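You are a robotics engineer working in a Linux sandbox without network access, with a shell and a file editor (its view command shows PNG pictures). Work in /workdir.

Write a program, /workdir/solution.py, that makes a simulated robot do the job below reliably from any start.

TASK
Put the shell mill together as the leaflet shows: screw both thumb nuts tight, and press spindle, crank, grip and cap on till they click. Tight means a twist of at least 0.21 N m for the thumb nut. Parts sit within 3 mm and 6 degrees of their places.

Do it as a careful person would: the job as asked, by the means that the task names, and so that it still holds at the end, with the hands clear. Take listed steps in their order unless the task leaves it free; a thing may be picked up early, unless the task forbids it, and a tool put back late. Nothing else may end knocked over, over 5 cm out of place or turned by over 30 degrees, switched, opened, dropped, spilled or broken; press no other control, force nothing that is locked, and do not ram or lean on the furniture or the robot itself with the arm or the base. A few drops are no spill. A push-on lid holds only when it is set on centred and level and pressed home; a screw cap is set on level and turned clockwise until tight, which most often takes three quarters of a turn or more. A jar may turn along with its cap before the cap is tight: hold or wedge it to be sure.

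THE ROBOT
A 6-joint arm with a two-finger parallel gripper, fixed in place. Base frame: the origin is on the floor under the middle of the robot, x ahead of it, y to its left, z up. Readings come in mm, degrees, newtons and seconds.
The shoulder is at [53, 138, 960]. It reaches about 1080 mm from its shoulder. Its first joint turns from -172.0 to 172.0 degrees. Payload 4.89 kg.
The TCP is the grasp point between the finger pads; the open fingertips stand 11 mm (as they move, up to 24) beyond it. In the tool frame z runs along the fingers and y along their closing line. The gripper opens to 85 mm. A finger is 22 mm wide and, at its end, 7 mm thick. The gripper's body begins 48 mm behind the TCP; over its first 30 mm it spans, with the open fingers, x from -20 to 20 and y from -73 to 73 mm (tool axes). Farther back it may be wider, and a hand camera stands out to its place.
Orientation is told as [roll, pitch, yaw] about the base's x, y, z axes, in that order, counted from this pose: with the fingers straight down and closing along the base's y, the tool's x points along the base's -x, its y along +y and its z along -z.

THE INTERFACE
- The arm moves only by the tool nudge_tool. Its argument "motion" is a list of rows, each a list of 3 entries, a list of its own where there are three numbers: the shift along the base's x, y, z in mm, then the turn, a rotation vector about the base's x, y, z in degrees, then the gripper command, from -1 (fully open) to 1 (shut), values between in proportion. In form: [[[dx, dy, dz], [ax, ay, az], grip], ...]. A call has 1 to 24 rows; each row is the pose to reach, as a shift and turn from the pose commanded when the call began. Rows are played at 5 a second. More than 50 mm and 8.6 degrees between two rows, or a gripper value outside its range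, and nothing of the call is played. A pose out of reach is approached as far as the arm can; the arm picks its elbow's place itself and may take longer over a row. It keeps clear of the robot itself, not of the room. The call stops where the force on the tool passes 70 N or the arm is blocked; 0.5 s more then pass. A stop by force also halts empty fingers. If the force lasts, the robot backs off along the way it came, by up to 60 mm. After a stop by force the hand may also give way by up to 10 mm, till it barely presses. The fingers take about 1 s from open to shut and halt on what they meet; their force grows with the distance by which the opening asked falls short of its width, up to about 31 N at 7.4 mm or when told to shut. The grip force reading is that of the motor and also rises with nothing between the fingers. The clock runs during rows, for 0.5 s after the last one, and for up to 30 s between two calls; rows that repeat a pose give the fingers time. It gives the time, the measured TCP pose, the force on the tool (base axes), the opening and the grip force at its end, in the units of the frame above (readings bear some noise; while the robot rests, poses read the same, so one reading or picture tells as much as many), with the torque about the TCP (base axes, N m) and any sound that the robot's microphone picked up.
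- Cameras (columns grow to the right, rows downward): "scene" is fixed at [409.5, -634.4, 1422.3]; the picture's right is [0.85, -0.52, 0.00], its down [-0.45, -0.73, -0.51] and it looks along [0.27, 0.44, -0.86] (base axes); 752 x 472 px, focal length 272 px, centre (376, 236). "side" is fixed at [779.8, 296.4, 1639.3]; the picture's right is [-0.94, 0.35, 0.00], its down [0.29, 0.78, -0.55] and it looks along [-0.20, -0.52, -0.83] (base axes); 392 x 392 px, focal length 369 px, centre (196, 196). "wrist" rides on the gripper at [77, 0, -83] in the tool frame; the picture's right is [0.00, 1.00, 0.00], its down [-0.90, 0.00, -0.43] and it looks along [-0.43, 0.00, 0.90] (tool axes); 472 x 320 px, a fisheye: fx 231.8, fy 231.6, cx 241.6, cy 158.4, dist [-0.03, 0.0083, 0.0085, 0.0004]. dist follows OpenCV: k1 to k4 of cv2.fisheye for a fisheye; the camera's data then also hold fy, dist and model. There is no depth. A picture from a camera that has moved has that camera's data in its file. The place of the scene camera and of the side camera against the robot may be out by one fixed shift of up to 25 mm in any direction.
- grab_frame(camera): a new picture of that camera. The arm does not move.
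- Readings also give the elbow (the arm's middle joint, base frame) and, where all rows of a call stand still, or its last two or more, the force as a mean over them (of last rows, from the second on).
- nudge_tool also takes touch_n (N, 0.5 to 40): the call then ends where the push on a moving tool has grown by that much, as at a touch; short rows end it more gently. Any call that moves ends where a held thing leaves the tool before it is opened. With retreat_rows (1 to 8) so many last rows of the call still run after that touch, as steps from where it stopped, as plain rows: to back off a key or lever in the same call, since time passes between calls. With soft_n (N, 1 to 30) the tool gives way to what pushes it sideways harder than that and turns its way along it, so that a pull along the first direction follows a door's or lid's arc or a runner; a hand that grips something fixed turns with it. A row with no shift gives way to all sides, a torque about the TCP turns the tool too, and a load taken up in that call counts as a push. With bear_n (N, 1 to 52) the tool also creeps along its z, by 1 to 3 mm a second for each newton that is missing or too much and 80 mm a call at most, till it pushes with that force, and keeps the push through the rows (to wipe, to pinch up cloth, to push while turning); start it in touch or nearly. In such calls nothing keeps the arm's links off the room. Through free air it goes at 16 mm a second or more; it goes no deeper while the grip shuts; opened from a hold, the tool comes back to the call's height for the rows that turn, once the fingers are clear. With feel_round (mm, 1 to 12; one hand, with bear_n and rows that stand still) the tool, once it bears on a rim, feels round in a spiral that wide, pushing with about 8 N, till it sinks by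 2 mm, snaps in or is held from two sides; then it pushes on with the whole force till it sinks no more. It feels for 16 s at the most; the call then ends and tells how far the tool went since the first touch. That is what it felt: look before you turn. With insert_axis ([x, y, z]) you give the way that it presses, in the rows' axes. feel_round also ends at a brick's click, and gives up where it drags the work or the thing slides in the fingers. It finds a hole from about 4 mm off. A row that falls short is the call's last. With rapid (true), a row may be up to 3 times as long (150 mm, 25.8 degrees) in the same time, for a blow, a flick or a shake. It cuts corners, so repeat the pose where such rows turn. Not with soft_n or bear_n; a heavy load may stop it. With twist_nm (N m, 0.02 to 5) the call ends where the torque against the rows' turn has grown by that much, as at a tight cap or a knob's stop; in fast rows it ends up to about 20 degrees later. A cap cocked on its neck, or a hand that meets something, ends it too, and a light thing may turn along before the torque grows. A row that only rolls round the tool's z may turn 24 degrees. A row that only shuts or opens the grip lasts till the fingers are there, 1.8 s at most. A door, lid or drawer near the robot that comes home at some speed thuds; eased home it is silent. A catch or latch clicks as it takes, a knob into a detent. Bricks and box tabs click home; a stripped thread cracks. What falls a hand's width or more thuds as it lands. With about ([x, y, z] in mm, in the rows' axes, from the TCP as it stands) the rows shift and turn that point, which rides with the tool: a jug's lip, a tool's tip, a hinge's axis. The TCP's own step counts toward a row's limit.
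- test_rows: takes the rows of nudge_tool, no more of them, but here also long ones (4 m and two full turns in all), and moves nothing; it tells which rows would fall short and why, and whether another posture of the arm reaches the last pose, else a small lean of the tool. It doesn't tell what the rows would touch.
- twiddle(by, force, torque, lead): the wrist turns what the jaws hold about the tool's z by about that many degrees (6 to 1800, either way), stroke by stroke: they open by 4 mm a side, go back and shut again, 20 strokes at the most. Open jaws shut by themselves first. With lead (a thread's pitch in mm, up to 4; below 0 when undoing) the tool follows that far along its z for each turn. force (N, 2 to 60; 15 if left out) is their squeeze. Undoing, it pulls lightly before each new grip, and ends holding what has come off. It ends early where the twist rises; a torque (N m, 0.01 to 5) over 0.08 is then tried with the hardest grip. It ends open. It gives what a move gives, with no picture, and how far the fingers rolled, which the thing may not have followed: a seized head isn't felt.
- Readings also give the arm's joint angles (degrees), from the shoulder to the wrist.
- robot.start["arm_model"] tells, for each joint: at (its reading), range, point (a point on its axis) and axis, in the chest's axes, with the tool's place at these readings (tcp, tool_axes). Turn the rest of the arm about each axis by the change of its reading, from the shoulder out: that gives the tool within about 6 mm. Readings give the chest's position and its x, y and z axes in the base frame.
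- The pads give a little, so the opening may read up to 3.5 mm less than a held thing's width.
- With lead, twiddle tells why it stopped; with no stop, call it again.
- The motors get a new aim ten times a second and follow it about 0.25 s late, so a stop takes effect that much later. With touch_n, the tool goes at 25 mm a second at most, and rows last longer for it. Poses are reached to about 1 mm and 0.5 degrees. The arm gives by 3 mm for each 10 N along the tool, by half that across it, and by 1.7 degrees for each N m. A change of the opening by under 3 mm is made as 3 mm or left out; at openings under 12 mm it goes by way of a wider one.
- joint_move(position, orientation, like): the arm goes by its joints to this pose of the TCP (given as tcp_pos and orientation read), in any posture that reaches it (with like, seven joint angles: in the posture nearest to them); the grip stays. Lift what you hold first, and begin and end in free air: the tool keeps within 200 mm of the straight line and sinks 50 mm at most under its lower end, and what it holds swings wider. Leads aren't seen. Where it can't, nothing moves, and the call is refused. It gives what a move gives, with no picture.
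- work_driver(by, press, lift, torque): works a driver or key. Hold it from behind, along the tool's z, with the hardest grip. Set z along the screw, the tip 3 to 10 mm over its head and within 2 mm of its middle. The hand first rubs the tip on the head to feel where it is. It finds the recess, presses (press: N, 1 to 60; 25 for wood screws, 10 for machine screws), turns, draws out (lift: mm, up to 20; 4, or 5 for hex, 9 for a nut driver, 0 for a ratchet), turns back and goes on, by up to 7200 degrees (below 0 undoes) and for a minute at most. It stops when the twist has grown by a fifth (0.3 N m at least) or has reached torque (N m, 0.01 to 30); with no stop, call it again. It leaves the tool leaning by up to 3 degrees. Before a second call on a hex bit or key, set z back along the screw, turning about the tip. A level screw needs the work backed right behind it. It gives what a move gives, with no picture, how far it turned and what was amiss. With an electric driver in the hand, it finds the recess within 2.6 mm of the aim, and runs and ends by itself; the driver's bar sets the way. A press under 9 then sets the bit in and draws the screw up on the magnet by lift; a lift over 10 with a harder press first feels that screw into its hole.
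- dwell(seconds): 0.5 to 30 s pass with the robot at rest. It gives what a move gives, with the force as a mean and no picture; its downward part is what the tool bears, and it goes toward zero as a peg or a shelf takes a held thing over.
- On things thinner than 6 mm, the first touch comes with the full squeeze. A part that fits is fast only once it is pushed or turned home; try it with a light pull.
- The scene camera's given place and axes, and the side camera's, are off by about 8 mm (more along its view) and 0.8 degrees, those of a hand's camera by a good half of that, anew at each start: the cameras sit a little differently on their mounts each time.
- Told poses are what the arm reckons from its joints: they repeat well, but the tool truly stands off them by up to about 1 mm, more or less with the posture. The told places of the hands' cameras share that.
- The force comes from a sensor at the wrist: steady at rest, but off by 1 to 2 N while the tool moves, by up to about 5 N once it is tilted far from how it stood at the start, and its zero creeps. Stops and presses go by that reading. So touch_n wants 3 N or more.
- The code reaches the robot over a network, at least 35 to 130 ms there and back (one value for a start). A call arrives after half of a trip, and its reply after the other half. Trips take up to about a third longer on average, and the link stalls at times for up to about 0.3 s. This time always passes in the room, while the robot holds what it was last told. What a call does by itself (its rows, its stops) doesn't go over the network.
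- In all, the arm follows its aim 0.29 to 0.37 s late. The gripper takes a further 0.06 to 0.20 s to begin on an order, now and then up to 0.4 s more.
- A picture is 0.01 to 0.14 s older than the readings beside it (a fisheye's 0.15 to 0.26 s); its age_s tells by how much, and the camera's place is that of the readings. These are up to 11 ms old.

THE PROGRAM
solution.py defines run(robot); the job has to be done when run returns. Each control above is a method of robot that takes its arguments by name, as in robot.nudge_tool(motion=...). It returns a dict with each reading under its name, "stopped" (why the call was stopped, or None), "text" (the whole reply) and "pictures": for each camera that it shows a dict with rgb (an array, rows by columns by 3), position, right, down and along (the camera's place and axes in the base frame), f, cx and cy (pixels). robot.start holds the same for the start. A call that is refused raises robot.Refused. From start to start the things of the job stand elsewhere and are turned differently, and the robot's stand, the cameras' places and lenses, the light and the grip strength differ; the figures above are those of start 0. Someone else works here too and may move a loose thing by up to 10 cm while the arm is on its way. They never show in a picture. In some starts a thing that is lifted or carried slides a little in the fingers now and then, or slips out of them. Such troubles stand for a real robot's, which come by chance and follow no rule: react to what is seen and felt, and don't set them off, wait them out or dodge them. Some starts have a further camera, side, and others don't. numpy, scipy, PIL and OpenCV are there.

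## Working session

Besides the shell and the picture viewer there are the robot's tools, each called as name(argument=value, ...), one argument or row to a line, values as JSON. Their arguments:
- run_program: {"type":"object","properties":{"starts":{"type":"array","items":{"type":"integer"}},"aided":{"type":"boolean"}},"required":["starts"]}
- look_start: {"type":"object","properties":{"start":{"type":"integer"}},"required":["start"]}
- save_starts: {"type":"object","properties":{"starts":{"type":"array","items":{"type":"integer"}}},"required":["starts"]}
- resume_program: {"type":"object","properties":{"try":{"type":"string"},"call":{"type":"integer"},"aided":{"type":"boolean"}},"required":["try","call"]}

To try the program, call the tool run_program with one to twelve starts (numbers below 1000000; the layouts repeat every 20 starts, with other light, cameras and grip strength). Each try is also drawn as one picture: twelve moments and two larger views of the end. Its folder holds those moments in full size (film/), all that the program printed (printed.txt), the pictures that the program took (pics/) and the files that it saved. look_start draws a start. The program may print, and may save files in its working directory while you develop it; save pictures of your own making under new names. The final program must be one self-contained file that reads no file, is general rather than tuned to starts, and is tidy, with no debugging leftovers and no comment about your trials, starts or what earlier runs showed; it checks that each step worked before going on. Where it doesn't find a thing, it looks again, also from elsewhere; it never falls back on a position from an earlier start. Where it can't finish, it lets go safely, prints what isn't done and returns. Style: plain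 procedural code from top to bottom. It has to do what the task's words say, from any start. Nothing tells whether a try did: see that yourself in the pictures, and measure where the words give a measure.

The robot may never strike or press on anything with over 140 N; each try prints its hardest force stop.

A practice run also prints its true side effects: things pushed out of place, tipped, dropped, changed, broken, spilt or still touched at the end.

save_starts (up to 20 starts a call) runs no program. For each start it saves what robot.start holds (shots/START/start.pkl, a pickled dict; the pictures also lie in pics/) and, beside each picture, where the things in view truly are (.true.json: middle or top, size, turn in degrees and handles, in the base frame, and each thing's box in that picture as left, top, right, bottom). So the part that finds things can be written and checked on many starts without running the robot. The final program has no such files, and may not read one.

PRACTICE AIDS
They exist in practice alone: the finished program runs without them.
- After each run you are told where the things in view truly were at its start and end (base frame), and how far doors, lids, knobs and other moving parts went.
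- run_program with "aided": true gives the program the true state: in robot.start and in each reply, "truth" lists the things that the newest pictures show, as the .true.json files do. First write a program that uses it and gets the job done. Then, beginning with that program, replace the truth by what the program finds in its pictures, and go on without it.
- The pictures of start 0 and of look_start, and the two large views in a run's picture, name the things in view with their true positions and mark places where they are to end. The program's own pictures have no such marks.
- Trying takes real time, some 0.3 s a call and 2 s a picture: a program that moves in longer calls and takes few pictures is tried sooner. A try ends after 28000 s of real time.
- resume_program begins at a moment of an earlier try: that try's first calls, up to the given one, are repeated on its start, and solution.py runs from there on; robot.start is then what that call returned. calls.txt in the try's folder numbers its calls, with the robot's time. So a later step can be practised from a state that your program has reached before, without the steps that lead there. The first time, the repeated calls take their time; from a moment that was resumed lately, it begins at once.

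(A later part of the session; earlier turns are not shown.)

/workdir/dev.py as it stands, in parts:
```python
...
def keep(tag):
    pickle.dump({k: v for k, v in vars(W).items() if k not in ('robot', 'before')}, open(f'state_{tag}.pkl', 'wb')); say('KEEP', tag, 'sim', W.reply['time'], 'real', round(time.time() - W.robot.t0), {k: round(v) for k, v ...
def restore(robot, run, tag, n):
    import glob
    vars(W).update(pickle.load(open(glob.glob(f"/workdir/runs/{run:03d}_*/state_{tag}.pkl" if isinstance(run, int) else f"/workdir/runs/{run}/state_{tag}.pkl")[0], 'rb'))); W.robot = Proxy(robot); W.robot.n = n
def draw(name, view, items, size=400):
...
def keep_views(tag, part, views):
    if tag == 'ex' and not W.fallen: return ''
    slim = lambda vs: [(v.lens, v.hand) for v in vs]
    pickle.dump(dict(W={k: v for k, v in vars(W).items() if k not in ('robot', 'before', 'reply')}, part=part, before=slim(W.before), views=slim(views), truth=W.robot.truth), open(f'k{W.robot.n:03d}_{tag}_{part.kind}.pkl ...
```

run_program(
  starts=[1,2,7,13,14,17,18,19,61,67,54,62],
  aided=true,
)

```text
start 1: the program ran to its end; ended at 930 s after 361 calls; force stops 0; side effects: none; picture: runs/028_start1/film.png
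truly, at the start (base frame, mm): mill drawer middle [661.0, -111.0, 772.0], turned -23.0 degrees; coil spring middle [378.0, -187.0, 756.0], turned 75.0 degrees; cone burr middle [438.0, -174.0, 764.0], turned -63.0 degrees; ring burr middle [496.0, -55.0, 761.0], turned -95.0 degrees; red hopper middle [298.0, -576.0, 773.0], turned 70.0 degrees; bridge bar middle [240.0, -474.0, 755.0], turned -135.0 degrees; blue spacer middle [158.0, -661.0, 749.0], turned 132.0 degrees; mill spindle middle [537.0, -325.0, 821.0], turned -135.0 degrees; thumb nut middle [144.0, -634.0, 747.0], turned 51.0 degrees; thumb nut middle [188.0, -557.0, 757.0], turned -152.0 degrees; crank arm middle [156.0, -373.0, 756.0], turned -86.0 degrees; crank grip middle [110.0, -568.0, 764.0], turned 140.0 degrees; spindle cap middle [360.0, -282.0, 758.0], turned 74.0 degrees; mill box middle [410.0, -396.0, 839.0], turned -135.0 degrees; shell mill leaflet middle [607.0, -591.0, 873.0], turned -138.0 degrees; white board middle [375.0, -361.0, 759.0], turned -135.0 degrees
truly, at the end (base frame, mm): mill drawer middle [394.0, -379.0, 785.0], turned -135.0 degrees; coil spring middle [410.0, -396.0, 833.0], turned 108.0 degrees; cone burr middle [410.0, -396.0, 853.0], turned -68.0 degrees; ring burr middle [411.0, -396.0, 851.0], turned -109.0 degrees; red hopper middle [410.0, -395.0, 877.0], turned 25.0 degrees; bridge bar middle [410.0, -396.0, 905.0], turned -135.0 degrees; blue spacer middle [159.0, -663.0, 749.0], turned 124.0 degrees; mill spindle middle [410.0, -396.0, 886.0], turned -135.0 degrees; thumb nut middle [156.0, -633.0, 752.0], turned 46.0 degrees; thumb nut middle [447.0, -359.0, 918.0], turned 1.0 degrees; crank arm middle [156.0, -373.0, 756.0], turned -86.0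 degrees; crank grip middle [113.0, -562.0, 764.0], turned 74.0 degrees; spindle cap middle [475.0, -237.0, 758.0], turned 75.0 degrees; mill box middle [410.0, -396.0, 839.0], turned -135.0 degrees; white board middle [375.0, -361.0, 759.0], turned -135.0 degrees; shell mill leaflet middle [607.0, -591.0, 873.0], turned -138.0 degrees
Gave up: Can't pickle <class '<run_path>.Trouble'>: import of module '<run_path>' failed. Not done: right nut, spacer, crank, grip, cap.

start 2: the program ran to its end; ended at 480 s after 229 calls; force stops 0; side effects: none; picture: runs/028_start2/film.png
truly, at the start (base frame, mm): mill drawer middle [699.0, -251.0, 775.0], turned -136.0 degrees; coil spring middle [801.0, -396.0, 746.0], turned -24.0 degrees; cone burr middle [532.0, -253.0, 764.0], turned 67.0 degrees; ring burr middle [441.0, -321.0, 761.0], turned 127.0 degrees; red hopper middle [443.0, -680.0, 773.0], turned 35.0 degrees; bridge bar middle [245.0, -708.0, 755.0], turned 128.0 degrees; blue spacer middle [341.0, -642.0, 762.0], turned -58.0 degrees; mill spindle middle [643.0, -431.0, 821.0], turned -135.0 degrees; thumb nut middle [388.0, -612.0, 757.0], turned 100.0 degrees; thumb nut middle [318.0, -782.0, 757.0], turned -59.0 degrees; crank arm middle [287.0, -494.0, 761.0], turned -100.0 degrees; crank grip middle [178.0, -590.0, 764.0], turned -13.0 degrees; spindle cap middle [842.0, -274.0, 749.0], turned -41.0 degrees
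truly, at the end (base frame, mm): mill drawer middle [499.0, -485.0, 785.0], turned -135.0 degrees; coil spring middle [517.0, -501.0, 833.0], turned -138.0 degrees; cone burr middle [516.0, -502.0, 853.0], turned 66.0 degrees; ring burr middle [517.0, -501.0, 851.0], turned 140.0 degrees; red hopper middle [517.0, -501.0, 877.0], turned 34.0 degrees; bridge bar middle [269.0, -687.0, 755.0], turned 120.0 degrees; blue spacer middle [341.0, -642.0, 762.0], turned -58.0 degrees; mill spindle middle [516.0, -502.0, 886.0], turned -135.0 degrees; thumb nut middle [388.0, -612.0, 757.0], turned 100.0 degrees; thumb nut middle [318.0, -782.0, 757.0], turned -59.0 degrees; crank arm middle [287.0, -494.0, 761.0], turned -100.0 degrees; crank grip middle [178.0, -590.0, 764.0], turned -13.0 degrees; spindle cap middle [842.0, -274.0, 749.0], turned -41.0 degrees; mill box middle [516.0, -502.0, 839.0], turned -135.0 degrees; shell mill leaflet middle [720.0, -672.0, 873.0], turned -138.0 degrees; white board middle [481.0, -467.0, 759.0], turned -135.0 degrees
Gave up: Can't pickle <class '<run_path>.Trouble'>: import of module '<run_path>' failed. Not done: bar, left nut, right nut, spacer, crank, grip, cap.

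start 7: the program ran to its end; ended at 1315 s after 475 calls; force stops 0; side effects: none; picture: runs/028_start7/film.png
truly, at the start (base frame, mm): mill drawer middle [671.0, -39.0, 775.0], turned -20.0 degrees; coil spring middle [794.0, -207.0, 756.0], turned -147.0 degrees; cone burr middle [756.0, -173.0, 764.0], turned -56.0 degrees; ring burr middle [513.0, -131.0, 761.0], turned 132.0 degrees; red hopper middle [424.0, -488.0, 773.0], turned -135.0 degrees; bridge bar middle [321.0, -659.0, 751.0], turned -40.0 degrees; blue spacer middle [242.0, -479.0, 762.0], turned -115.0 degrees; mill spindle middle [643.0, -290.0, 821.0], turned -135.0 degrees; thumb nut middle [368.0, -574.0, 757.0], turned -5.0 degrees; thumb nut middle [344.0, -519.0, 757.0], turned 117.0 degrees; crank arm middle [310.0, -405.0, 761.0], turned 30.0 degrees; crank grip middle [146.0, -455.0, 760.0], turned 99.0 degrees; spindle cap middle [727.0, -205.0, 758.0], turned 40.0 degrees; mill box middle [516.0, -361.0, 839.0], turned -135.0 degrees; straining cloth middle [260.0, -828.0, 760.0], its own corners [[277.0, -764.0, 741.0], [195.0, -824.0, 741.0], [221.0, -900.0, 741.0], [370.0, -802.0, 741.0]], 29% lying open
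truly, at the end (base frame, mm): mill drawer middle [499.0, -344.0, 785.0], turned -135.0 degrees; coil spring middle [516.0, -361.0, 833.0], turned 82.0 degrees; cone burr middle [516.0, -361.0, 853.0], turned -8.0 degrees; ring burr middle [516.0, -361.0, 851.0], turned 115.0 degrees; red hopper middle [517.0, -360.0, 877.0], turned 151.0 degrees; bridge bar middle [517.0, -361.0, 905.0], turned 44.0 degrees; blue spacer middle [516.0, -361.0, 922.0], turned -69.0 degrees; mill spindle middle [516.0, -361.0, 886.0], turned -135.0 degrees; thumb nut middle [479.0, -397.0, 917.0], turned 38.0 degrees; thumb nut middle [553.0, -324.0, 917.0], turned 89.0 degrees; crank arm middle [484.0, -393.0, 949.0], turned -135.0 degrees; crank grip middle [451.0, -426.0, 966.0], turned 114.0 degrees; spindle cap middle [516.0, -361.0, 956.0], turned 30.0 degrees; mill box middle [516.0, -361.0, 839.0], turned -135.0 degrees; white board middle [481.0, -325.0, 759.0], turned -135.0 degrees; shell mill leaflet middle [776.0, -471.0, 873.0], turned -130.0 degrees
The mill is put together.

start 13: the program ran to its end; ended at 394 s after 185 calls; force stops 0; side effects: none; picture: runs/028_start13/film.png
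truly, at the start (base frame, mm): mill drawer middle [593.0, -70.0, 775.0], turned -135.0 degrees; coil spring middle [772.0, -123.0, 746.0], turned 129.0 degrees; cone burr middle [443.0, -115.0, 764.0], turned 85.0 degrees; ring burr middle [733.0, -158.0, 761.0], turned -19.0 degrees; red hopper middle [368.0, -528.0, 773.0], turned -43.0 degrees; bridge bar middle [311.0, -403.0, 755.0], turned -135.0 degrees; blue spacer middle [154.0, -503.0, 752.0], turned -49.0 degrees; mill spindle middle [608.0, -255.0, 821.0], turned -135.0 degrees; thumb nut middle [224.0, -494.0, 757.0], turned 105.0 degrees; thumb nut middle [279.0, -603.0, 757.0], turned -53.0 degrees; crank arm middle [231.0, -313.0, 754.0], turned -171.0 degrees; crank grip middle [216.0, -563.0, 754.0], turned -81.0 degrees; spindle cap middle [701.0, -37.0, 749.0], turned -57.0 degrees; mill box middle [481.0, -325.0, 839.0], turned -135.0 degrees; white board middle [445.0, -290.0, 759.0], turned -135.0 degrees; shell mill leaflet middle [692.0, -455.0, 873.0], turned -130.0 degrees
truly, at the end (base frame, mm): mill drawer middle [463.0, -309.0, 785.0], turned -135.0 degrees; coil spring middle [481.0, -326.0, 833.0], turned 16.0 degrees; cone burr middle [480.0, -325.0, 853.0], turned 69.0 degrees; ring burr middle [481.0, -325.0, 851.0], turned -104.0 degrees; red hopper middle [366.0, -534.0, 773.0], turned -47.0 degrees; bridge bar middle [311.0, -403.0, 755.0], turned -135.0 degrees; blue spacer middle [154.0, -503.0, 752.0], turned -49.0 degrees; mill spindle middle [481.0, -325.0, 886.0], turned -150.0 degrees; thumb nut middle [224.0, -494.0, 757.0], turned 105.0 degrees; thumb nut middle [279.0, -603.0, 757.0], turned -53.0 degrees; crank arm middle [231.0, -313.0, 754.0], turned -171.0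 degrees; crank grip middle [216.0, -563.0, 754.0], turned -81.0 degrees; spindle cap middle [701.0, -37.0, 749.0], turned -57.0 degrees; mill box middle [481.0, -325.0, 839.0], turned -135.0 degrees; shell mill leaflet middle [692.0, -455.0, 873.0], turned -130.0 degrees; white board middle [445.0, -290.0, 759.0], turned -135.0 degrees
Gave up: Can't pickle <class '<run_path>.Trouble'>: import of module '<run_path>' failed. Not done: hopper, bar, left nut, right nut, spacer, crank, grip, cap.

start 14: the program ran to its end; ended at 1263 s after 459 calls; force stops 0; side effects: none; picture: runs/028_start14/film.png
truly, at the start (base frame, mm): mill drawer middle [798.0, 12.0, 773.0], turned -110.0 degrees; coil spring middle [696.0, -441.0, 746.0], turned 179.0 degrees; cone burr middle [598.0, -93.0, 764.0], turned -19.0 degrees; ring burr middle [896.0, -59.0, 751.0], turned 139.0 degrees; red hopper middle [535.0, -508.0, 773.0], turned 20.0 degrees; bridge bar middle [453.0, -403.0, 755.0], turned -135.0 degrees; blue spacer middle [309.0, -424.0, 762.0], turned 56.0 degrees; mill spindle middle [750.0, -255.0, 821.0], turned -135.0 degrees; thumb nut middle [390.0, -496.0, 757.0], turned 12.0 degrees; thumb nut middle [331.0, -525.0, 752.0], turned -52.0 degrees; crank arm middle [361.0, -359.0, 759.0], turned -33.0 degrees; crank grip middle [352.0, -635.0, 754.0], turned 132.0 degrees; spindle cap middle [635.0, -55.0, 758.0], turned -151.0 degrees; mill box middle [622.0, -325.0, 839.0], turned -135.0 degrees; white board middle [587.0, -290.0, 759.0], turned -135.0 degrees; shell mill leaflet middle [855.0, -513.0, 873.0], turned -125.0 degrees
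truly, at the end (base frame, mm): mill drawer middle [605.0, -309.0, 785.0], turned -135.0 degrees; coil spring middle [622.0, -325.0, 833.0], turned -125.0 degrees; cone burr middle [622.0, -325.0, 853.0], turned -42.0 degrees; ring burr middle [622.0, -325.0, 851.0], turned -9.0 degrees; red hopper middle [623.0, -325.0, 877.0], turned -33.0 degrees; bridge bar middle [624.0, -326.0, 905.0], turned 45.0 degrees; blue spacer middle [622.0, -325.0, 922.0], turned 88.0 degrees; mill spindle middle [622.0, -325.0, 886.0], turned -150.0 degrees; thumb nut middle [659.0, -289.0, 917.0], turned -19.0 degrees; thumb nut middle [586.0, -362.0, 917.0], turned 37.0 degrees; crank arm middle [590.0, -358.0, 949.0], turned -135.0 degrees; crank grip middle [557.0, -390.0, 966.0], turned 14.0 degrees; spindle cap middle [622.0, -325.0, 955.0], turned 179.0 degrees; mill box middle [622.0, -325.0, 839.0], turned -135.0 degrees; white board middle [587.0, -290.0, 759.0], turned -135.0 degrees; shell mill leaflet middle [855.0, -513.0, 873.0], turned -125.0 degrees
The mill is put together.

start 17: the program ran to its end; ended at 1477 s after 512 calls; force stops 0; side effects: none; picture: runs/028_start17/film.png
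truly, at the start (base frame, mm): mill drawer middle [781.0, -25.0, 775.0], turned -56.0 degrees; coil spring middle [856.0, -96.0, 756.0], turned -167.0 degrees; cone burr middle [560.0, -133.0, 764.0], turned -105.0 degrees; ring burr middle [542.0, -216.0, 761.0], turned -23.0 degrees; red hopper middle [530.0, -453.0, 773.0], turned -135.0 degrees; bridge bar middle [427.0, -546.0, 755.0], turned -57.0 degrees; blue spacer middle [386.0, -599.0, 749.0], turned -46.0 degrees; mill spindle middle [750.0, -255.0, 821.0], turned -135.0 degrees; thumb nut middle [499.0, -537.0, 757.0], turned -179.0 degrees; thumb nut middle [329.0, -339.0, 752.0], turned -64.0 degrees; crank arm middle [256.0, -446.0, 756.0], turned -98.0 degrees; crank grip middle [322.0, -534.0, 754.0], turned -165.0 degrees; spindle cap middle [920.0, -231.0, 750.0], turned -113.0 degrees; mill box middle [622.0, -325.0, 839.0], turned -135.0 degrees; white board middle [587.0, -290.0, 759.0], turned -135.0 degrees
truly, at the end (base frame, mm): mill drawer middle [606.0, -308.0, 785.0], turned -135.0 degrees; cone burr middle [622.0, -325.0, 853.0], turned -113.0 degrees; ring burr middle [622.0, -325.0, 851.0], turned 0.0 degrees; red hopper middle [622.0, -325.0, 877.0], turned 147.0 degrees; bridge bar middle [623.0, -326.0, 905.0], turned 45.0 degrees; blue spacer middle [622.0, -325.0, 922.0], turned -65.0 degrees; mill spindle middle [622.0, -325.0, 886.0], turned -150.0 degrees; thumb nut middle [659.0, -289.0, 917.0], turned 123.0 degrees; thumb nut middle [585.0, -362.0, 917.0], turned -45.0 degrees; crank arm middle [590.0, -358.0, 949.0], turned -135.0 degrees; crank grip middle [557.0, -390.0, 966.0], turned 148.0 degrees; spindle cap middle [622.0, -325.0, 955.0], turned -71.0 degrees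; mill box middle [622.0, -325.0, 839.0], turned -135.0 degrees; shell mill leaflet middle [786.0, -501.0, 873.0], turned -129.0 degrees; white board middle [587.0, -290.0, 759.0], turned -135.0 degrees
The mill is put together.

start 18: the program ran to its end; ended at 1287 s after 456 calls; force stops 0; side effects: none; picture: runs/028_start18/film.png
truly, at the start (base frame, mm): mill drawer middle [645.0, 34.0, 775.0], turned -155.0 degrees; coil spring middle [538.0, -98.0, 756.0], turned -9.0 degrees; cone burr middle [771.0, -110.0, 764.0], turned -119.0 degrees; ring burr middle [814.0, -164.0, 751.0], turned -162.0 degrees; red hopper middle [408.0, -466.0, 773.0], turned 6.0 degrees; bridge bar middle [346.0, -330.0, 755.0], turned 101.0 degrees; blue spacer middle [209.0, -453.0, 762.0], turned -19.0 degrees; mill spindle middle [643.0, -219.0, 821.0], turned -135.0 degrees; thumb nut middle [150.0, -415.0, 752.0], turned -109.0 degrees; thumb nut middle [242.0, -515.0, 754.0], turned -30.0 degrees; crank arm middle [238.0, -337.0, 759.0], turned 136.0 degrees; crank grip middle [329.0, -549.0, 764.0], turned -97.0 degrees; spindle cap middle [792.0, -55.0, 749.0], turned -164.0 degrees
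truly, at the end (base frame, mm): mill drawer middle [500.0, -272.0, 785.0], turned -135.0 degrees; coil spring middle [517.0, -290.0, 833.0], turned -11.0 degrees; cone burr middle [517.0, -290.0, 853.0], turned -91.0 degrees; ring burr middle [516.0, -290.0, 851.0], turned 17.0 degrees; red hopper middle [517.0, -290.0, 877.0], turned -56.0 degrees; bridge bar middle [517.0, -290.0, 905.0], turned -135.0 degrees; blue spacer middle [516.0, -290.0, 922.0], turned 31.0 degrees; mill spindle middle [516.0, -290.0, 886.0], turned -149.0 degrees; thumb nut middle [553.0, -253.0, 917.0], turned -81.0 degrees; thumb nut middle [479.0, -327.0, 917.0], turned -10.0 degrees; crank arm middle [484.0, -322.0, 949.0], turned -135.0 degrees; crank grip middle [451.0, -355.0, 966.0], turned 162.0 degrees; spindle cap middle [516.0, -290.0, 955.0], turned 109.0 degrees; mill box middle [516.0, -290.0, 839.0], turned -135.0 degrees; shell mill leaflet middle [699.0, -490.0, 873.0], turned -146.0 degrees; white board middle [481.0, -255.0, 759.0], turned -135.0 degrees
The mill is put together.

start 19: the program ran to its end; ended at 1915 s after 641 calls; force stops 0; side effects: none; picture: runs/028_start19/film.png
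truly, at the start (base frame, mm): mill drawer middle [634.0, -23.0, 775.0], turned -159.0 degrees; coil spring middle [753.0, -291.0, 746.0], turned 127.0 degrees; cone burr middle [721.0, -156.0, 764.0], turned -40.0 degrees; ring burr middle [494.0, -126.0, 761.0], turned -92.0 degrees; red hopper middle [440.0, -521.0, 773.0], turned 55.0 degrees; bridge bar middle [321.0, -420.0, 755.0], turned 115.0 degrees; blue spacer middle [194.0, -431.0, 762.0], turned 2.0 degrees; mill spindle middle [643.0, -290.0, 821.0], turned -135.0 degrees; thumb nut middle [322.0, -617.0, 757.0], turned -180.0 degrees; thumb nut middle [259.0, -462.0, 757.0], turned 171.0 degrees; crank arm middle [364.0, -565.0, 761.0], turned -49.0 degrees; crank grip middle [232.0, -613.0, 754.0], turned -107.0 degrees; spindle cap middle [839.0, -130.0, 749.0], turned 135.0 degrees
truly, at the end (base frame, mm): mill drawer middle [499.0, -344.0, 785.0], turned -135.0 degrees; cone burr middle [516.0, -361.0, 853.0], turned -23.0 degrees; ring burr middle [516.0, -360.0, 851.0], turned -103.0 degrees; red hopper middle [516.0, -359.0, 877.0], turned -11.0 degrees; bridge bar middle [516.0, -360.0, 905.0], turned -136.0 degrees; blue spacer middle [515.0, -361.0, 922.0], turned 43.0 degrees; mill spindle middle [516.0, -361.0, 886.0], turned -135.0 degrees; thumb nut middle [553.0, -324.0, 917.0], turned 135.0 degrees; thumb nut middle [479.0, -397.0, 917.0], turned -142.0 degrees; crank arm middle [363.0, -565.0, 761.0], turned -49.0 degrees; crank grip middle [232.0, -613.0, 754.0], turned -107.0 degrees; spindle cap middle [839.0, -130.0, 749.0], turned 135.0 degrees; white board middle [481.0, -325.0, 759.0], turned -135.0 degrees; mill box middle [516.0, -361.0, 839.0], turned -135.0 degrees
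Gave up: the crank is not where it was seen. Not done: crank, grip, cap.

start 61: the program ran to its end; ended at 357 s after 164 calls; force stops 0; side effects: none; picture: runs/028_start61/film.png
truly, at the start (base frame, mm): mill drawer middle [661.0, -111.0, 772.0], turned -23.0 degrees; coil spring middle [378.0, -187.0, 756.0], turned 75.0 degrees; cone burr middle [438.0, -174.0, 764.0], turned -63.0 degrees; ring burr middle [496.0, -55.0, 761.0], turned -95.0 degrees; red hopper middle [298.0, -576.0, 773.0], turned 70.0 degrees; bridge bar middle [240.0, -474.0, 755.0], turned -135.0 degrees; blue spacer middle [158.0, -661.0, 749.0], turned 132.0 degrees; mill spindle middle [537.0, -325.0, 821.0], turned -135.0 degrees; thumb nut middle [144.0, -634.0, 747.0], turned 51.0 degrees; thumb nut middle [188.0, -557.0, 757.0], turned -152.0 degrees; crank arm middle [156.0, -373.0, 756.0], turned -86.0 degrees; crank grip middle [110.0, -568.0, 764.0], turned 140.0 degrees; spindle cap middle [360.0, -282.0, 758.0], turned 74.0 degrees; mill box middle [410.0, -396.0, 839.0], turned -135.0 degrees; white board middle [375.0, -361.0, 759.0], turned -135.0 degrees
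truly, at the end (base frame, mm): mill drawer middle [393.0, -379.0, 785.0], turned -135.0 degrees; coil spring middle [410.0, -396.0, 833.0], turned 80.0 degrees; cone burr middle [410.0, -396.0, 853.0], turned -68.0 degrees; ring burr middle [496.0, -55.0, 761.0], turned -95.0 degrees; red hopper middle [298.0, -576.0, 773.0], turned 70.0 degrees; bridge bar middle [240.0, -474.0, 755.0], turned -135.0 degrees; blue spacer middle [158.0, -661.0, 749.0], turned 132.0 degrees; mill spindle middle [410.0, -396.0, 886.0], turned -135.0 degrees; thumb nut middle [144.0, -634.0, 747.0], turned 51.0 degrees; thumb nut middle [188.0, -557.0, 757.0], turned -152.0 degrees; crank arm middle [156.0, -373.0, 756.0], turned -86.0 degrees; crank grip middle [113.0, -562.0, 764.0], turned 74.0 degrees; spindle cap middle [476.0, -236.0, 758.0], turned 99.0 degrees; mill box middle [410.0, -396.0, 839.0], turned -135.0 degrees; white board middle [375.0, -361.0, 759.0], turned -135.0 degrees; shell mill leaflet middle [607.0, -591.0, 873.0], turned -138.0 degrees
Gave up: Can't pickle <class '<run_path>.Lost'>: import of module '<run_path>' failed. Not done: cone, ring, hopper, bar, left nut, right nut, spacer, crank, grip, cap.

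start 67: the program ran to its end; ended at 285 s after 134 calls; force stops 0; side effects: none; picture: runs/028_start67/film.png
truly, at the start (base frame, mm): mill drawer middle [671.0, -39.0, 775.0], turned -19.0 degrees; coil spring middle [794.0, -207.0, 756.0], turned -147.0 degrees; cone burr middle [756.0, -173.0, 764.0], turned -56.0 degrees; ring burr middle [513.0, -131.0, 761.0], turned 132.0 degrees; red hopper middle [424.0, -488.0, 773.0], turned -135.0 degrees; bridge bar middle [321.0, -658.0, 751.0], turned -40.0 degrees; blue spacer middle [242.0, -479.0, 762.0], turned -115.0 degrees; mill spindle middle [643.0, -290.0, 821.0], turned -135.0 degrees; thumb nut middle [368.0, -574.0, 757.0], turned -5.0 degrees; thumb nut middle [344.0, -519.0, 757.0], turned 117.0 degrees; crank arm middle [310.0, -405.0, 761.0], turned 30.0 degrees; crank grip middle [146.0, -455.0, 760.0], turned 99.0 degrees; spindle cap middle [727.0, -205.0, 758.0], turned 40.0 degrees; mill box middle [516.0, -361.0, 839.0], turned -135.0 degrees; white board middle [481.0, -325.0, 759.0], turned -135.0 degrees
truly, at the end (base frame, mm): mill drawer middle [499.0, -344.0, 785.0], turned -135.0 degrees; coil spring middle [516.0, -361.0, 833.0], turned 68.0 degrees; cone burr middle [596.0, -303.0, 764.0], turned -140.0 degrees; ring burr middle [513.0, -131.0, 761.0], turned 132.0 degrees; red hopper middle [424.0, -488.0, 773.0], turned -135.0 degrees; bridge bar middle [321.0, -659.0, 751.0], turned -40.0 degrees; blue spacer middle [242.0, -479.0, 762.0], turned -115.0 degrees; mill spindle middle [516.0, -361.0, 886.0], turned -135.0 degrees; thumb nut middle [368.0, -574.0, 757.0], turned -5.0 degrees; thumb nut middle [344.0, -519.0, 757.0], turned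 117.0 degrees; crank arm middle [310.0, -405.0, 761.0], turned 30.0 degrees; crank grip middle [146.0, -455.0, 760.0], turned 100.0 degrees; spindle cap middle [727.0, -205.0, 758.0], turned 40.0 degrees; mill box middle [516.0, -361.0, 839.0], turned -135.0 degrees; white board middle [481.0, -325.0, 759.0], turned -135.0 degrees; shell mill leaflet middle [776.0, -471.0, 873.0], turned -130.0 degrees
Gave up: Can't pickle <class '<run_path>.Trouble'>: import of module '<run_path>' failed. Not done: cone, ring, hopper, bar, left nut, right nut, spacer, crank, grip, cap.

start 54: the program ran to its end; ended at 1150 s after 375 calls; force stops 0; side effects: none; picture: runs/028_start54/film.png
truly, at the start (base frame, mm): mill drawer middle [798.0, 12.0, 773.0], turned -110.0 degrees; coil spring middle [696.0, -441.0, 746.0], turned 179.0 degrees; cone burr middle [598.0, -93.0, 764.0], turned -19.0 degrees; ring burr middle [896.0, -59.0, 751.0], turned 139.0 degrees; red hopper middle [534.0, -508.0, 773.0], turned 20.0 degrees; bridge bar middle [452.0, -403.0, 755.0], turned -135.0 degrees; blue spacer middle [309.0, -424.0, 762.0], turned 55.0 degrees; mill spindle middle [749.0, -255.0, 821.0], turned -135.0 degrees; thumb nut middle [390.0, -496.0, 757.0], turned 12.0 degrees; thumb nut middle [331.0, -525.0, 752.0], turned -52.0 degrees; crank arm middle [361.0, -359.0, 759.0], turned -33.0 degrees; crank grip middle [352.0, -635.0, 754.0], turned 132.0 degrees; spindle cap middle [635.0, -55.0, 758.0], turned -151.0 degrees; mill box middle [622.0, -325.0, 839.0], turned -135.0 degrees; white board middle [587.0, -290.0, 759.0], turned -135.0 degrees
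truly, at the end (base frame, mm): mill drawer middle [605.0, -309.0, 785.0], turned -135.0 degrees; coil spring middle [622.0, -325.0, 833.0], turned -117.0 degrees; cone burr middle [622.0, -325.0, 853.0], turned -37.0 degrees; ring burr middle [623.0, -325.0, 851.0], turned -101.0 degrees; red hopper middle [624.0, -324.0, 877.0], turned -34.0 degrees; bridge bar middle [623.0, -326.0, 905.0], turned -135.0 degrees; blue spacer middle [623.0, -326.0, 922.0], turned 93.0 degrees; mill spindle middle [622.0, -325.0, 886.0], turned -150.0 degrees; thumb nut middle [659.0, -289.0, 917.0], turned -20.0 degrees; thumb nut middle [585.0, -362.0, 917.0], turned 39.0 degrees; crank arm middle [376.0, -452.0, 761.0], turned -46.0 degrees; crank grip middle [352.0, -635.0, 754.0], turned 132.0 degrees; spindle cap middle [635.0, -55.0, 758.0], turned -151.0 degrees; mill box middle [622.0, -325.0, 839.0], turned -135.0 degrees; white board middle [587.0, -290.0, 759.0], turned -135.0 degrees; shell mill leaflet middle [855.0, -513.0, 873.0], turned -125.0 degrees
Gave up: Can't pickle <class '<run_path>.Trouble'>: import of module '<run_path>' failed. Not done: crank, grip, cap.

start 62: the program ran to its end; ended at 1353 s after 460 calls; force stops 0; side effects: none; picture: runs/028_start62/film.png
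truly, at the start (base frame, mm): mill drawer middle [699.0, -251.0, 775.0], turned -136.0 degrees; coil spring middle [801.0, -396.0, 746.0], turned -24.0 degrees; cone burr middle [532.0, -253.0, 764.0], turned 67.0 degrees; ring burr middle [441.0, -321.0, 761.0], turned 127.0 degrees; red hopper middle [443.0, -680.0, 773.0], turned 35.0 degrees; bridge bar middle [245.0, -708.0, 755.0], turned 128.0 degrees; blue spacer middle [341.0, -642.0, 762.0], turned -58.0 degrees; mill spindle middle [643.0, -431.0, 821.0], turned -135.0 degrees; thumb nut middle [388.0, -612.0, 757.0], turned 100.0 degrees; thumb nut middle [318.0, -782.0, 757.0], turned -59.0 degrees; crank arm middle [287.0, -494.0, 761.0], turned -100.0 degrees; crank grip middle [178.0, -590.0, 764.0], turned -13.0 degrees; spindle cap middle [842.0, -274.0, 749.0], turned -41.0 degrees; mill box middle [516.0, -502.0, 839.0], turned -135.0 degrees; white board middle [481.0, -467.0, 759.0], turned -135.0 degrees
truly, at the end (base frame, mm): mill drawer middle [499.0, -485.0, 785.0], turned -135.0 degrees; cone burr middle [516.0, -502.0, 853.0], turned 68.0 degrees; ring burr middle [516.0, -501.0, 851.0], turned 142.0 degrees; red hopper middle [517.0, -501.0, 877.0], turned 25.0 degrees; bridge bar middle [516.0, -502.0, 905.0], turned 44.0 degrees; blue spacer middle [517.0, -502.0, 922.0], turned -22.0 degrees; mill spindle middle [516.0, -502.0, 886.0], turned -136.0 degrees; thumb nut middle [553.0, -465.0, 917.0], turned 67.0 degrees; thumb nut middle [479.0, -539.0, 917.0], turned -11.0 degrees; crank arm middle [484.0, -534.0, 949.0], turned -136.0 degrees; crank grip middle [450.0, -567.0, 966.0], turned 20.0 degrees; spindle cap middle [516.0, -502.0, 955.0], turned -56.0 degrees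; mill box middle [516.0, -502.0, 839.0], turned -135.0 degrees; shell mill leaflet middle [720.0, -672.0, 873.0], turned -138.0 degrees; white board middle [481.0, -467.0, 759.0], turned -135.0 degrees
The mill is put together.
```

```bash
cd /workdir; sed -i "s/if k not in ('robot', 'before')}/if k not in ('robot', 'before', 'troubles')}/; s/if k not in ('robot', 'before', 'reply')}/if k not in ('robot', 'before', 'reply', 'troubles')}/" dev.py; sed -i "s/W.robot = Proxy(robot); W.robot.n = n/W.robot = Proxy(robot); W.robot.n = n; W.troubles = []/" dev.py; ./rep.sh 28
```

```text
== start1 Gave up: Can't pickle <class '<run_path>.Trouble'>: import of module '<run_path>' failed. Not done: right nut, spacer, crank, grip, cap. 
   45 set down cap [-159. -67. 0.] ax [-0. 0.] tilt 0.0 yaw 0.0 hand tilt 0
   75 check drawer 0.66 3.0 1.0 TRUTH-off [-1.4 -0.2 0.3] tilt 0
   153 check cone 0.55 1.5 4.5 TRUTH-off [-0.8 -0.2 0.2] tilt 0
   187 examine hopper [220.9 26.9 31.7] ax [ 0.1 62.7] tilt 62.7 yaw 85.9 [0.21 0.13] gap 6.6 TRUTH-off [ 62. -40.5 -18.9] tilt 0
   187 TROUBLE Lost('the hopper is not where it was seen')
   268 TROUBLE Trouble('the nut could not be gripped')
   309 TROUBLE Trouble('the fingers have no room at the nut')
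   324 TROUBLE Trouble('the nut could not be gripped')
   339 TROUBLE Trouble('the nut could not be gripped')
   354 set down nut [273. -3. 0.] ax [0. 0.] tilt 0.0 yaw 60.0 hand tilt 20
   355 stopped in row 4: the held thing left the tool; the commanded pose is now the measured one
   355 TROUBLE Trouble('stopped in row 4: the held thing left the tool; the commanded pose is now the measured one')
== start13 Gave up: Can't pickle <class '<run_path>.Trouble'>: import of module '<run_path>' failed. Not done: hopper, bar, left nut, right nut, spacer, crank, grip, cap. 
   179 stopped in row 8: the held thing left the tool; the commanded pose is now the measured one
   179 TROUBLE Trouble('the hopper did not come up')
== start14 The mill is put together. 
   62 check drawer 0.64 3.0 1.4 TRUTH-off [ 0.8 0. -0.3] tilt 0
   159 mill [0.9 1. 0. ] ax [-0. 0.] tilt 0.0 yaw 0.0 False 0.45
   289 stopped: it turns too hard, or the strokes slip, at about 0.42 N m
   348 set down crank [ 236.5 -128.6 8.5] ax [45. -0.] tilt 45.0 yaw 90.0 hand tilt 45
   395 stopped in row 3: the arm was blocked (hand on something outside); the commanded pose is now the measured one
   395 TROUBLE Trouble('stopped in row 3: the arm was blocked (hand on something outside); the commanded pose is now the measured one')
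== start17 The mill is put together. 
   38 examine ring [ -22.8 -127.8 19.5] ax [-28.7 -61.3] tilt 88.5 yaw 160.4 [0.2 0.14] gap -3.4 TRUTH-off [63. 13.9 -8.8] tilt 0
   38 TROUBLE Lost('the ring is not where it was seen')
   63 set down ring [ 161. -115. 0.] ax [-0. 0.] tilt 0.0 yaw 0.0 hand tilt 0
   370 on spacer 1.3 probes 4
   389 set down crank [ 236.5 -128.6 8.5] ax [45. 0.] tilt 45.0 yaw 90.0 hand tilt 45
   472 set down cap [-193.4 -78.8 5.9] ax [ 17.2 -30.6] tilt 36.0 yaw -60.0 hand tilt 29
== start18 The mill is put together. 
   59 check drawer 0.66 3.0 0.5 TRUTH-off [-1. -0.5 -0.1] tilt 0
   291 stopped: it turns too hard, or the strokes slip, at about 0.42 N m
   349 set down crank [219.7 2.2 8.5] ax [-37.8 20.7] tilt 45.0 yaw -120.0 hand tilt 45
== start19 Gave up: the crank is not where it was seen. Not done: crank, grip, cap. 
   47 slid 7.5 0 0.67 0.64
   94 examine spring [238.7 3.7 9.8] ax [ -2. -87.4] tilt 88.3 yaw -14.0 [0.6 0.62] gap 1.9 TRUTH-off [-460.3 123.9 -15. ] tilt 0
   96 examine spring [242.5 -0.2 11.3] ax [-86.5 0.5] tilt 86.5 yaw 105.8 [0.83 0.29 0.58] gap 3.5 TRUTH-off [-458.3 121.7 -16.7] tilt 0
   98 examine spring [233.6 0.8 8. ] ax [ 57.8 -32.1] tilt 87.9 yaw 52.9 [0.31 0.23 0.68 0.32] gap 0.0 TRUTH-off [-460.5 124. -13.2] tilt 0
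   98 TROUBLE Lost('the spring is not where it was seen')
   116 examine spring [ 301.7 -183. 9.9] ax [-1. 55.7] tilt 55.7 yaw 93.5 [0.21 0.64] gap 3.3 TRUTH-off [-523.4 299.7 -18.3] tilt 0
   118 examine spring [ 300.1 -176.5 5.8] ax [-3. 86.7] tilt 88.7 yaw 14.4 [0.62 0.24 0.36] gap -2.2 TRUTH-off [-521.6 292.1 -10.9] tilt 0
   121 examine spring [ 304.9 -188.6 12.1] ax [-0.8 88.2] tilt 88.4 yaw 167.1 [0.61 0.21 0.3 0.65] gap 4.1 TRUTH-off [-526.6 304.2 -17.3] tilt 0
   121 TROUBLE Lost('the spring is not where it was seen')
   175 slid 4.1 0 0.68 0.52
   394 examine crank [ 208.6 -179.4 6.8] ax [ 0.9 -87.1] tilt 92.8 yaw -179.1 [0.62 0.3 ] gap -5.7 TRUTH-off [ 85.8 243.6 3.5] tilt 90
   396 examine crank [ 210.3 -181. 4.4] ax [ 1. -73.] tilt 107.0 yaw -179.0 [0.34 0.31 0.39] gap -10.0 TRUTH-off [ 84.1 244.7 10.1] tilt 90
   398 examine crank [ 130.4 -186.8 17.1] ax [ 0.8 -69.4] tilt 110.6 yaw 4.4 [0.22 0.25 0.63 0.61] gap -12.5 TRUTH-off [ 73.8 246. 5.6] tilt 90
   398 TROUBLE Lost('the crank is not where it was seen')
   417 examine crank [321.2 98.2 16.2] ax [ 0.8 -74.2] tilt 105.8 yaw -178.5 [0.54 0.22] gap 6.4 TRUTH-off [-26.7 -34. -4.1] tilt 90
   419 examine crank [328.4 105.2 12.6] ax [ 0.6 -79.8] tilt 79.9 yaw -179.1 [0.3 0.26 0.54] gap 9.1 TRUTH-off [-33.8 -41.1 -3.9] tilt 90
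   422 examine crank [324. 101.5 4.4] ax [ 0.8 -86.7] tilt 93.2 yaw -179.3 [0.17 0.3 0.32 0.43] gap -3.7 TRUTH-off [-29.6 -37.4 8.3] tilt 90
   422 TROUBLE Lost('the crank is not where it was seen')
   440 examine crank [202.9 99.7 5.2] ax [-1. 81.5] tilt 81.5 yaw -179.0 [0.48 0.27] gap 3.3 TRUTH-off [ 92. -65.1 2.2] tilt 90
   442 examine crank [122.1 95.1 4.5] ax [ 0.8 -56.7] tilt 123.3 yaw 0.7 [0.22 0.41 0.4 ] gap -14.0 TRUTH-off [ 81.3 -34.6 13.5] tilt 90
   444 examine crank [221.2 101.4 14. ] ax [ 0.8 -55.7] tilt 124.2 yaw -179.6 [0.35 0.41 0.41 0.34] gap -6.6 TRUTH-off [ 73.2 -40.1 5.2] tilt 90
   444 TROUBLE Lost('the crank is not where it was seen')
   462 examine crank [-200.2 91.8 11.1] ax [-0.8 83.9] tilt 83.9 yaw 1.8 [0.42 0.58] gap -3.5 TRUTH-off [404.6 -59.5 4.1] tilt 90
   464 examine crank [-225.6 92.2 5. ] ax [-0.7 84. ] tilt 84.0 yaw 0.6 [0.43 0.55 0.23] gap 3.0 TRUTH-off [429.5 -59. 2.4] tilt 90
   466 examine crank [-202.7 69.2 32.9] ax [ 1.3 -59. ] tilt 121.0 yaw 6.2 [0.13 0.17 0.43 0.5 ] gap 2.5 TRUTH-off [406.7 -12.6 -9. ] tilt 90
   466 TROUBLE Lost('the crank is not where it was seen')
   484 examine crank [ 193.8 -181.8 -8.7] ax [ 0.8 -68.8] tilt 68.8 yaw 0.9 [0.33 0.61] gap -19.9 TRUTH-off [ 9.7 243.7 13.3] tilt 90
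   486 examine crank [ 183.5 -178.4 9.4] ax [ 0.8 -88.4] tilt 88.6 yaw 0.8 [0.6 0.26 0.33] gap -4.6 TRUTH-off [ 20. 241.4 1.7] tilt 90
   488 examine crank [ 275.7 -181.5 5.2] ax [ 0.7 -56.1] tilt 123.9 yaw -179.3 [0.28 0.24 0.38 0.51] gap -11.4 TRUTH-off [ 18.8 243.1 13.3] tilt 90
   488 TROUBLE Lost('the crank is not where it was seen')
   506 examine crank [123.7 99.4 -1.8] ax [-0.8 83. ] tilt 83.0 yaw 0.8 [0.43 0.56] gap -3.8 TRUTH-off [ 80.2 -66.3 9.7] tilt 90
   508 examine crank [139.6 98.4 10.3] ax [ 0.7 -83.2] tilt 96.7 yaw 0.9 [0.57 0.39 0.32] gap -3.0 TRUTH-off [ 63.9 -35.6 2.4] tilt 90
   510 examine crank [132.1 109.1 5.5] ax [ 0.7 -87.2] tilt 87.3 yaw 0.7 [0.32 0.36 0.26 0.51] gap 3.2 TRUTH-off [ 71.4 -46.1 4. ] tilt 90
   510 TROUBLE Lost('the crank is not where it was seen')
   528 examine crank [ 174.5 -176.7 6.2] ax [ 0.8 -66.8] tilt 66.8 yaw 0.9 [0.28 0.42] gap -4.8 TRUTH-off [ 29. 238.4 -2.2] tilt 90
   530 examine crank [ 188.4 -181.7 13.4] ax [-0.8 81.5] tilt 81.6 yaw 0.9 [0.57 0.18 0.24] gap 1.5 TRUTH-off [ 15.5 214.7 -5.4] tilt 90
   530 TROUBLE Lost('the crank is not where it was seen')
   549 examine crank [ 316.3 -176.8 2.9] ax [-1.1 86.9] tilt 87.1 yaw -178.7 [0.54 0.3 ] gap -9.1 TRUTH-off [-21.5 211.4 3.2] tilt 90
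   551 examine crank [ 220.3 -178.9 12.3] ax [ 1. -87.3] tilt 92.5 yaw 1.1 [0.44 0.29 0.26] gap -3.6 TRUTH-off [-16.8 241.6 0.6] tilt 90
   551 TROUBLE Lost('the crank is not where it was seen')
   569 examine crank [ 195.1 -182.4 -8.7] ax [ 0.7 -66.7] tilt 66.7 yaw 1.0 [0.29 0.6 ] gap -19.7 TRUTH-off [ 8.5 243.9 12.3] tilt 90
   571 examine crank [ 192.9 -181.9 -7.3] ax [ 0.7 -66.9] tilt 66.9 yaw 0.7 [0.28 0.6 0.3 ] gap -18.4 TRUTH-off [ 10.6 243.7 11.4] tilt 90
   573 examine crank [ 264.1 -179.6 6.7] ax [ 0.8 -76.9] tilt 103.1 yaw -179.2 [0.26 0.24 0.58 0.29] gap -7.3 TRUTH-off [ 30.3 243.4 6.9] tilt 90
   573 TROUBLE Lost('the crank is not where it was seen')
   591 examine crank [321.5 101.8 3.9] ax [ 1. -84.] tilt 96.0 yaw -178.5 [0.61 0.4 ] gap 0.6 TRUTH-off [-27.2 -37.1 3.4] tilt 90
   593 examine crank [320.8 100.9 8.6] ax [ 0.9 -86.6] tilt 93.2 yaw -179.0 [0.48 0.35 0.27] gap -1.3 TRUTH-off [-26.4 -36.5 1.4] tilt 90
   595 examine crank [248.8 112.3 5.1] ax [ -2. -56.8] tilt 123.1 yaw 0.9 [0.35 0.29 0.41 0.38] gap -18.7 TRUTH-off [-44.4 -51.9 17.2] tilt 90
   595 TROUBLE Lost('the crank is not where it was seen')
   613 examine crank [ 242.6 -233. -10. ] ax [ 0. -0.] tilt 0.0 yaw -0.0 [0.37 0.49] gap -0.0 TRUTH-off [-38.9 281.6 5. ] tilt 90
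   615 examine crank [ 249.1 -226.2 -4.2] ax [ 0.4 -82.9] tilt 82.9 yaw 0.4 [0.6 0.53 0.37] gap -6.1 TRUTH-off [-45.5 289.3 12.2] tilt 90
   618 examine crank [ 327.8 -175.5 7.3] ax [ 0.8 -83.6] tilt 83.6 yaw -179.1 [0.13 0.25 0.44 0.34] gap -4.8 TRUTH-off [-33.3 239.7 1.7] tilt 90
   618 TROUBLE Lost('the crank is not where it was seen')
   636 examine crank [ 142.3 -179.7 5.1] ax [ 0.9 -86.9] tilt 93.0 yaw 0.9 [0.63 0.32] gap -7.3 TRUTH-off [ 61.2 242.6 4.8] tilt 90
   638 examine crank [ 121. -179.4 -9.6] ax [ 0.9 -86.8] tilt 93.1 yaw 0.9 [0.65 0.27 0.37] gap -22.2 TRUTH-off [ 82.4 242.2 20.2] tilt 90
   640 examine crank [ 120. -189.1 21.8] ax [ 0.7 -73.1] tilt 106.9 yaw 0.5 [0.14 0.33 0.43 0.44] gap 9.5 TRUTH-off [ 83.5 251.7 -8.1] tilt 90
== start2 Gave up: Can't pickle <class '<run_path>.Trouble'>: import of module '<run_path>' failed. Not done: bar, left nut, right nut, spacer, crank, grip, cap. 
   45 set down ring [-175. -83. -0.] ax [-0. -0.] tilt 0.0 yaw -0.0 hand tilt 0
   75 check drawer 0.67 3.0 1.7 TRUTH-off [-0. -2.1 -0.9] tilt 0
   223 stopped in row 5: the held thing left the tool; the commanded pose is now the measured one
   223 TROUBLE Trouble('stopped in row 5: the held thing left the tool; the commanded pose is now the measured one')
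== start54 Gave up: Can't pickle <class '<run_path>.Trouble'>: import of module '<run_path>' failed. Not done: crank, grip, cap. 
   41 TROUBLE Trouble('the drawer has moved')
   45 examine drawer [-385.9 -108.3 -10. ] ax [-0. -0.] tilt 0.0 yaw 90.4 [0.3 0.21] gap -0.1 TRUTH-off [-54.9 1.8 -0.2] tilt 0
   45 TROUBLE Lost('the drawer is not where it was seen')
   310 stopped: it turns too hard, or the strokes slip, at about 0.41 N m
   368 set down crank [ 236.5 -128.6 8.5] ax [45. -0.] tilt 45.0 yaw 90.0 hand tilt 45
   369 stopped in row 11: the held thing left the tool; the commanded pose is now the measured one
   369 TROUBLE Trouble('stopped in row 11: the held thing left the tool; the commanded pose is now the measured one')
== start61 Gave up: Can't pickle <class '<run_path>.Lost'>: import of module '<run_path>' failed. Not done: cone, ring, hopper, bar, left nut, right nut, spacer, crank, grip, cap. 
   45 set down cap [-159. -67. 0.] ax [ 0. -0.] tilt 0.0 yaw 30.0 hand tilt 0
   155 check cone 0.63 2.1 7.4 TRUTH-off [ 0.9 -0.3 -0.7] tilt 0
   157 check cone 0.62 2.1 7.8 TRUTH-off [ 0.9 -0.2 -0.7] tilt 0
   159 check cone 0.62 2.0 7.9 TRUTH-off [ 0.9 -0.1 -0.7] tilt 0
   159 TROUBLE Lost('the cone is not in its place')
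== start62 The mill is put together. 
   45 set down ring [-175. -83. 0.] ax [-0. -0.] tilt 0.0 yaw 30.0 hand tilt 0
   153 check cone 0.63 2.3 6.0 TRUTH-off [-0.7 -1.1 -0.3] tilt 0
   222 slid 4.7 0 0.81 0.75
   357 set down crank [ 236.5 -128.6 8.5] ax [45. 0.] tilt 45.0 yaw 90.0 hand tilt 45
   424 check grip 0.7 2.8 0.1 TRUTH-off [ 0.3 -1.8 0.8] tilt 0
== start67 Gave up: Can't pickle <class '<run_path>.Trouble'>: import of module '<run_path>' failed. Not done: cone, ring, hopper, bar, left nut, right nut, spacer, crank, grip, cap. 
   128 HEARD thud
   128 stopped in row 13: the held thing left the tool; the commanded pose is now the measured one
   128 TROUBLE Trouble('stopped in row 13: the held thing left the tool; the commanded pose is now the measured one')
== start7 The mill is put together. 
   131 slid 5.2 0 0.72 0.54
   146 on cone 3.8 probes 4
   217 stopped in row 1: the held thing left the tool; the commanded pose is now the measured one
   219 TROUBLE Trouble('the bar could not be gripped')
   368 set down crank [234.7 -0.1 8.5] ax [-20.7 37.8] tilt 45.0 yaw -150.0 hand tilt 45
   429 on grip 3.0 probes 1
   440 check grip 0.75 2.8 1.3 TRUTH-off [0.8 1.5 0.6] tilt 0
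```

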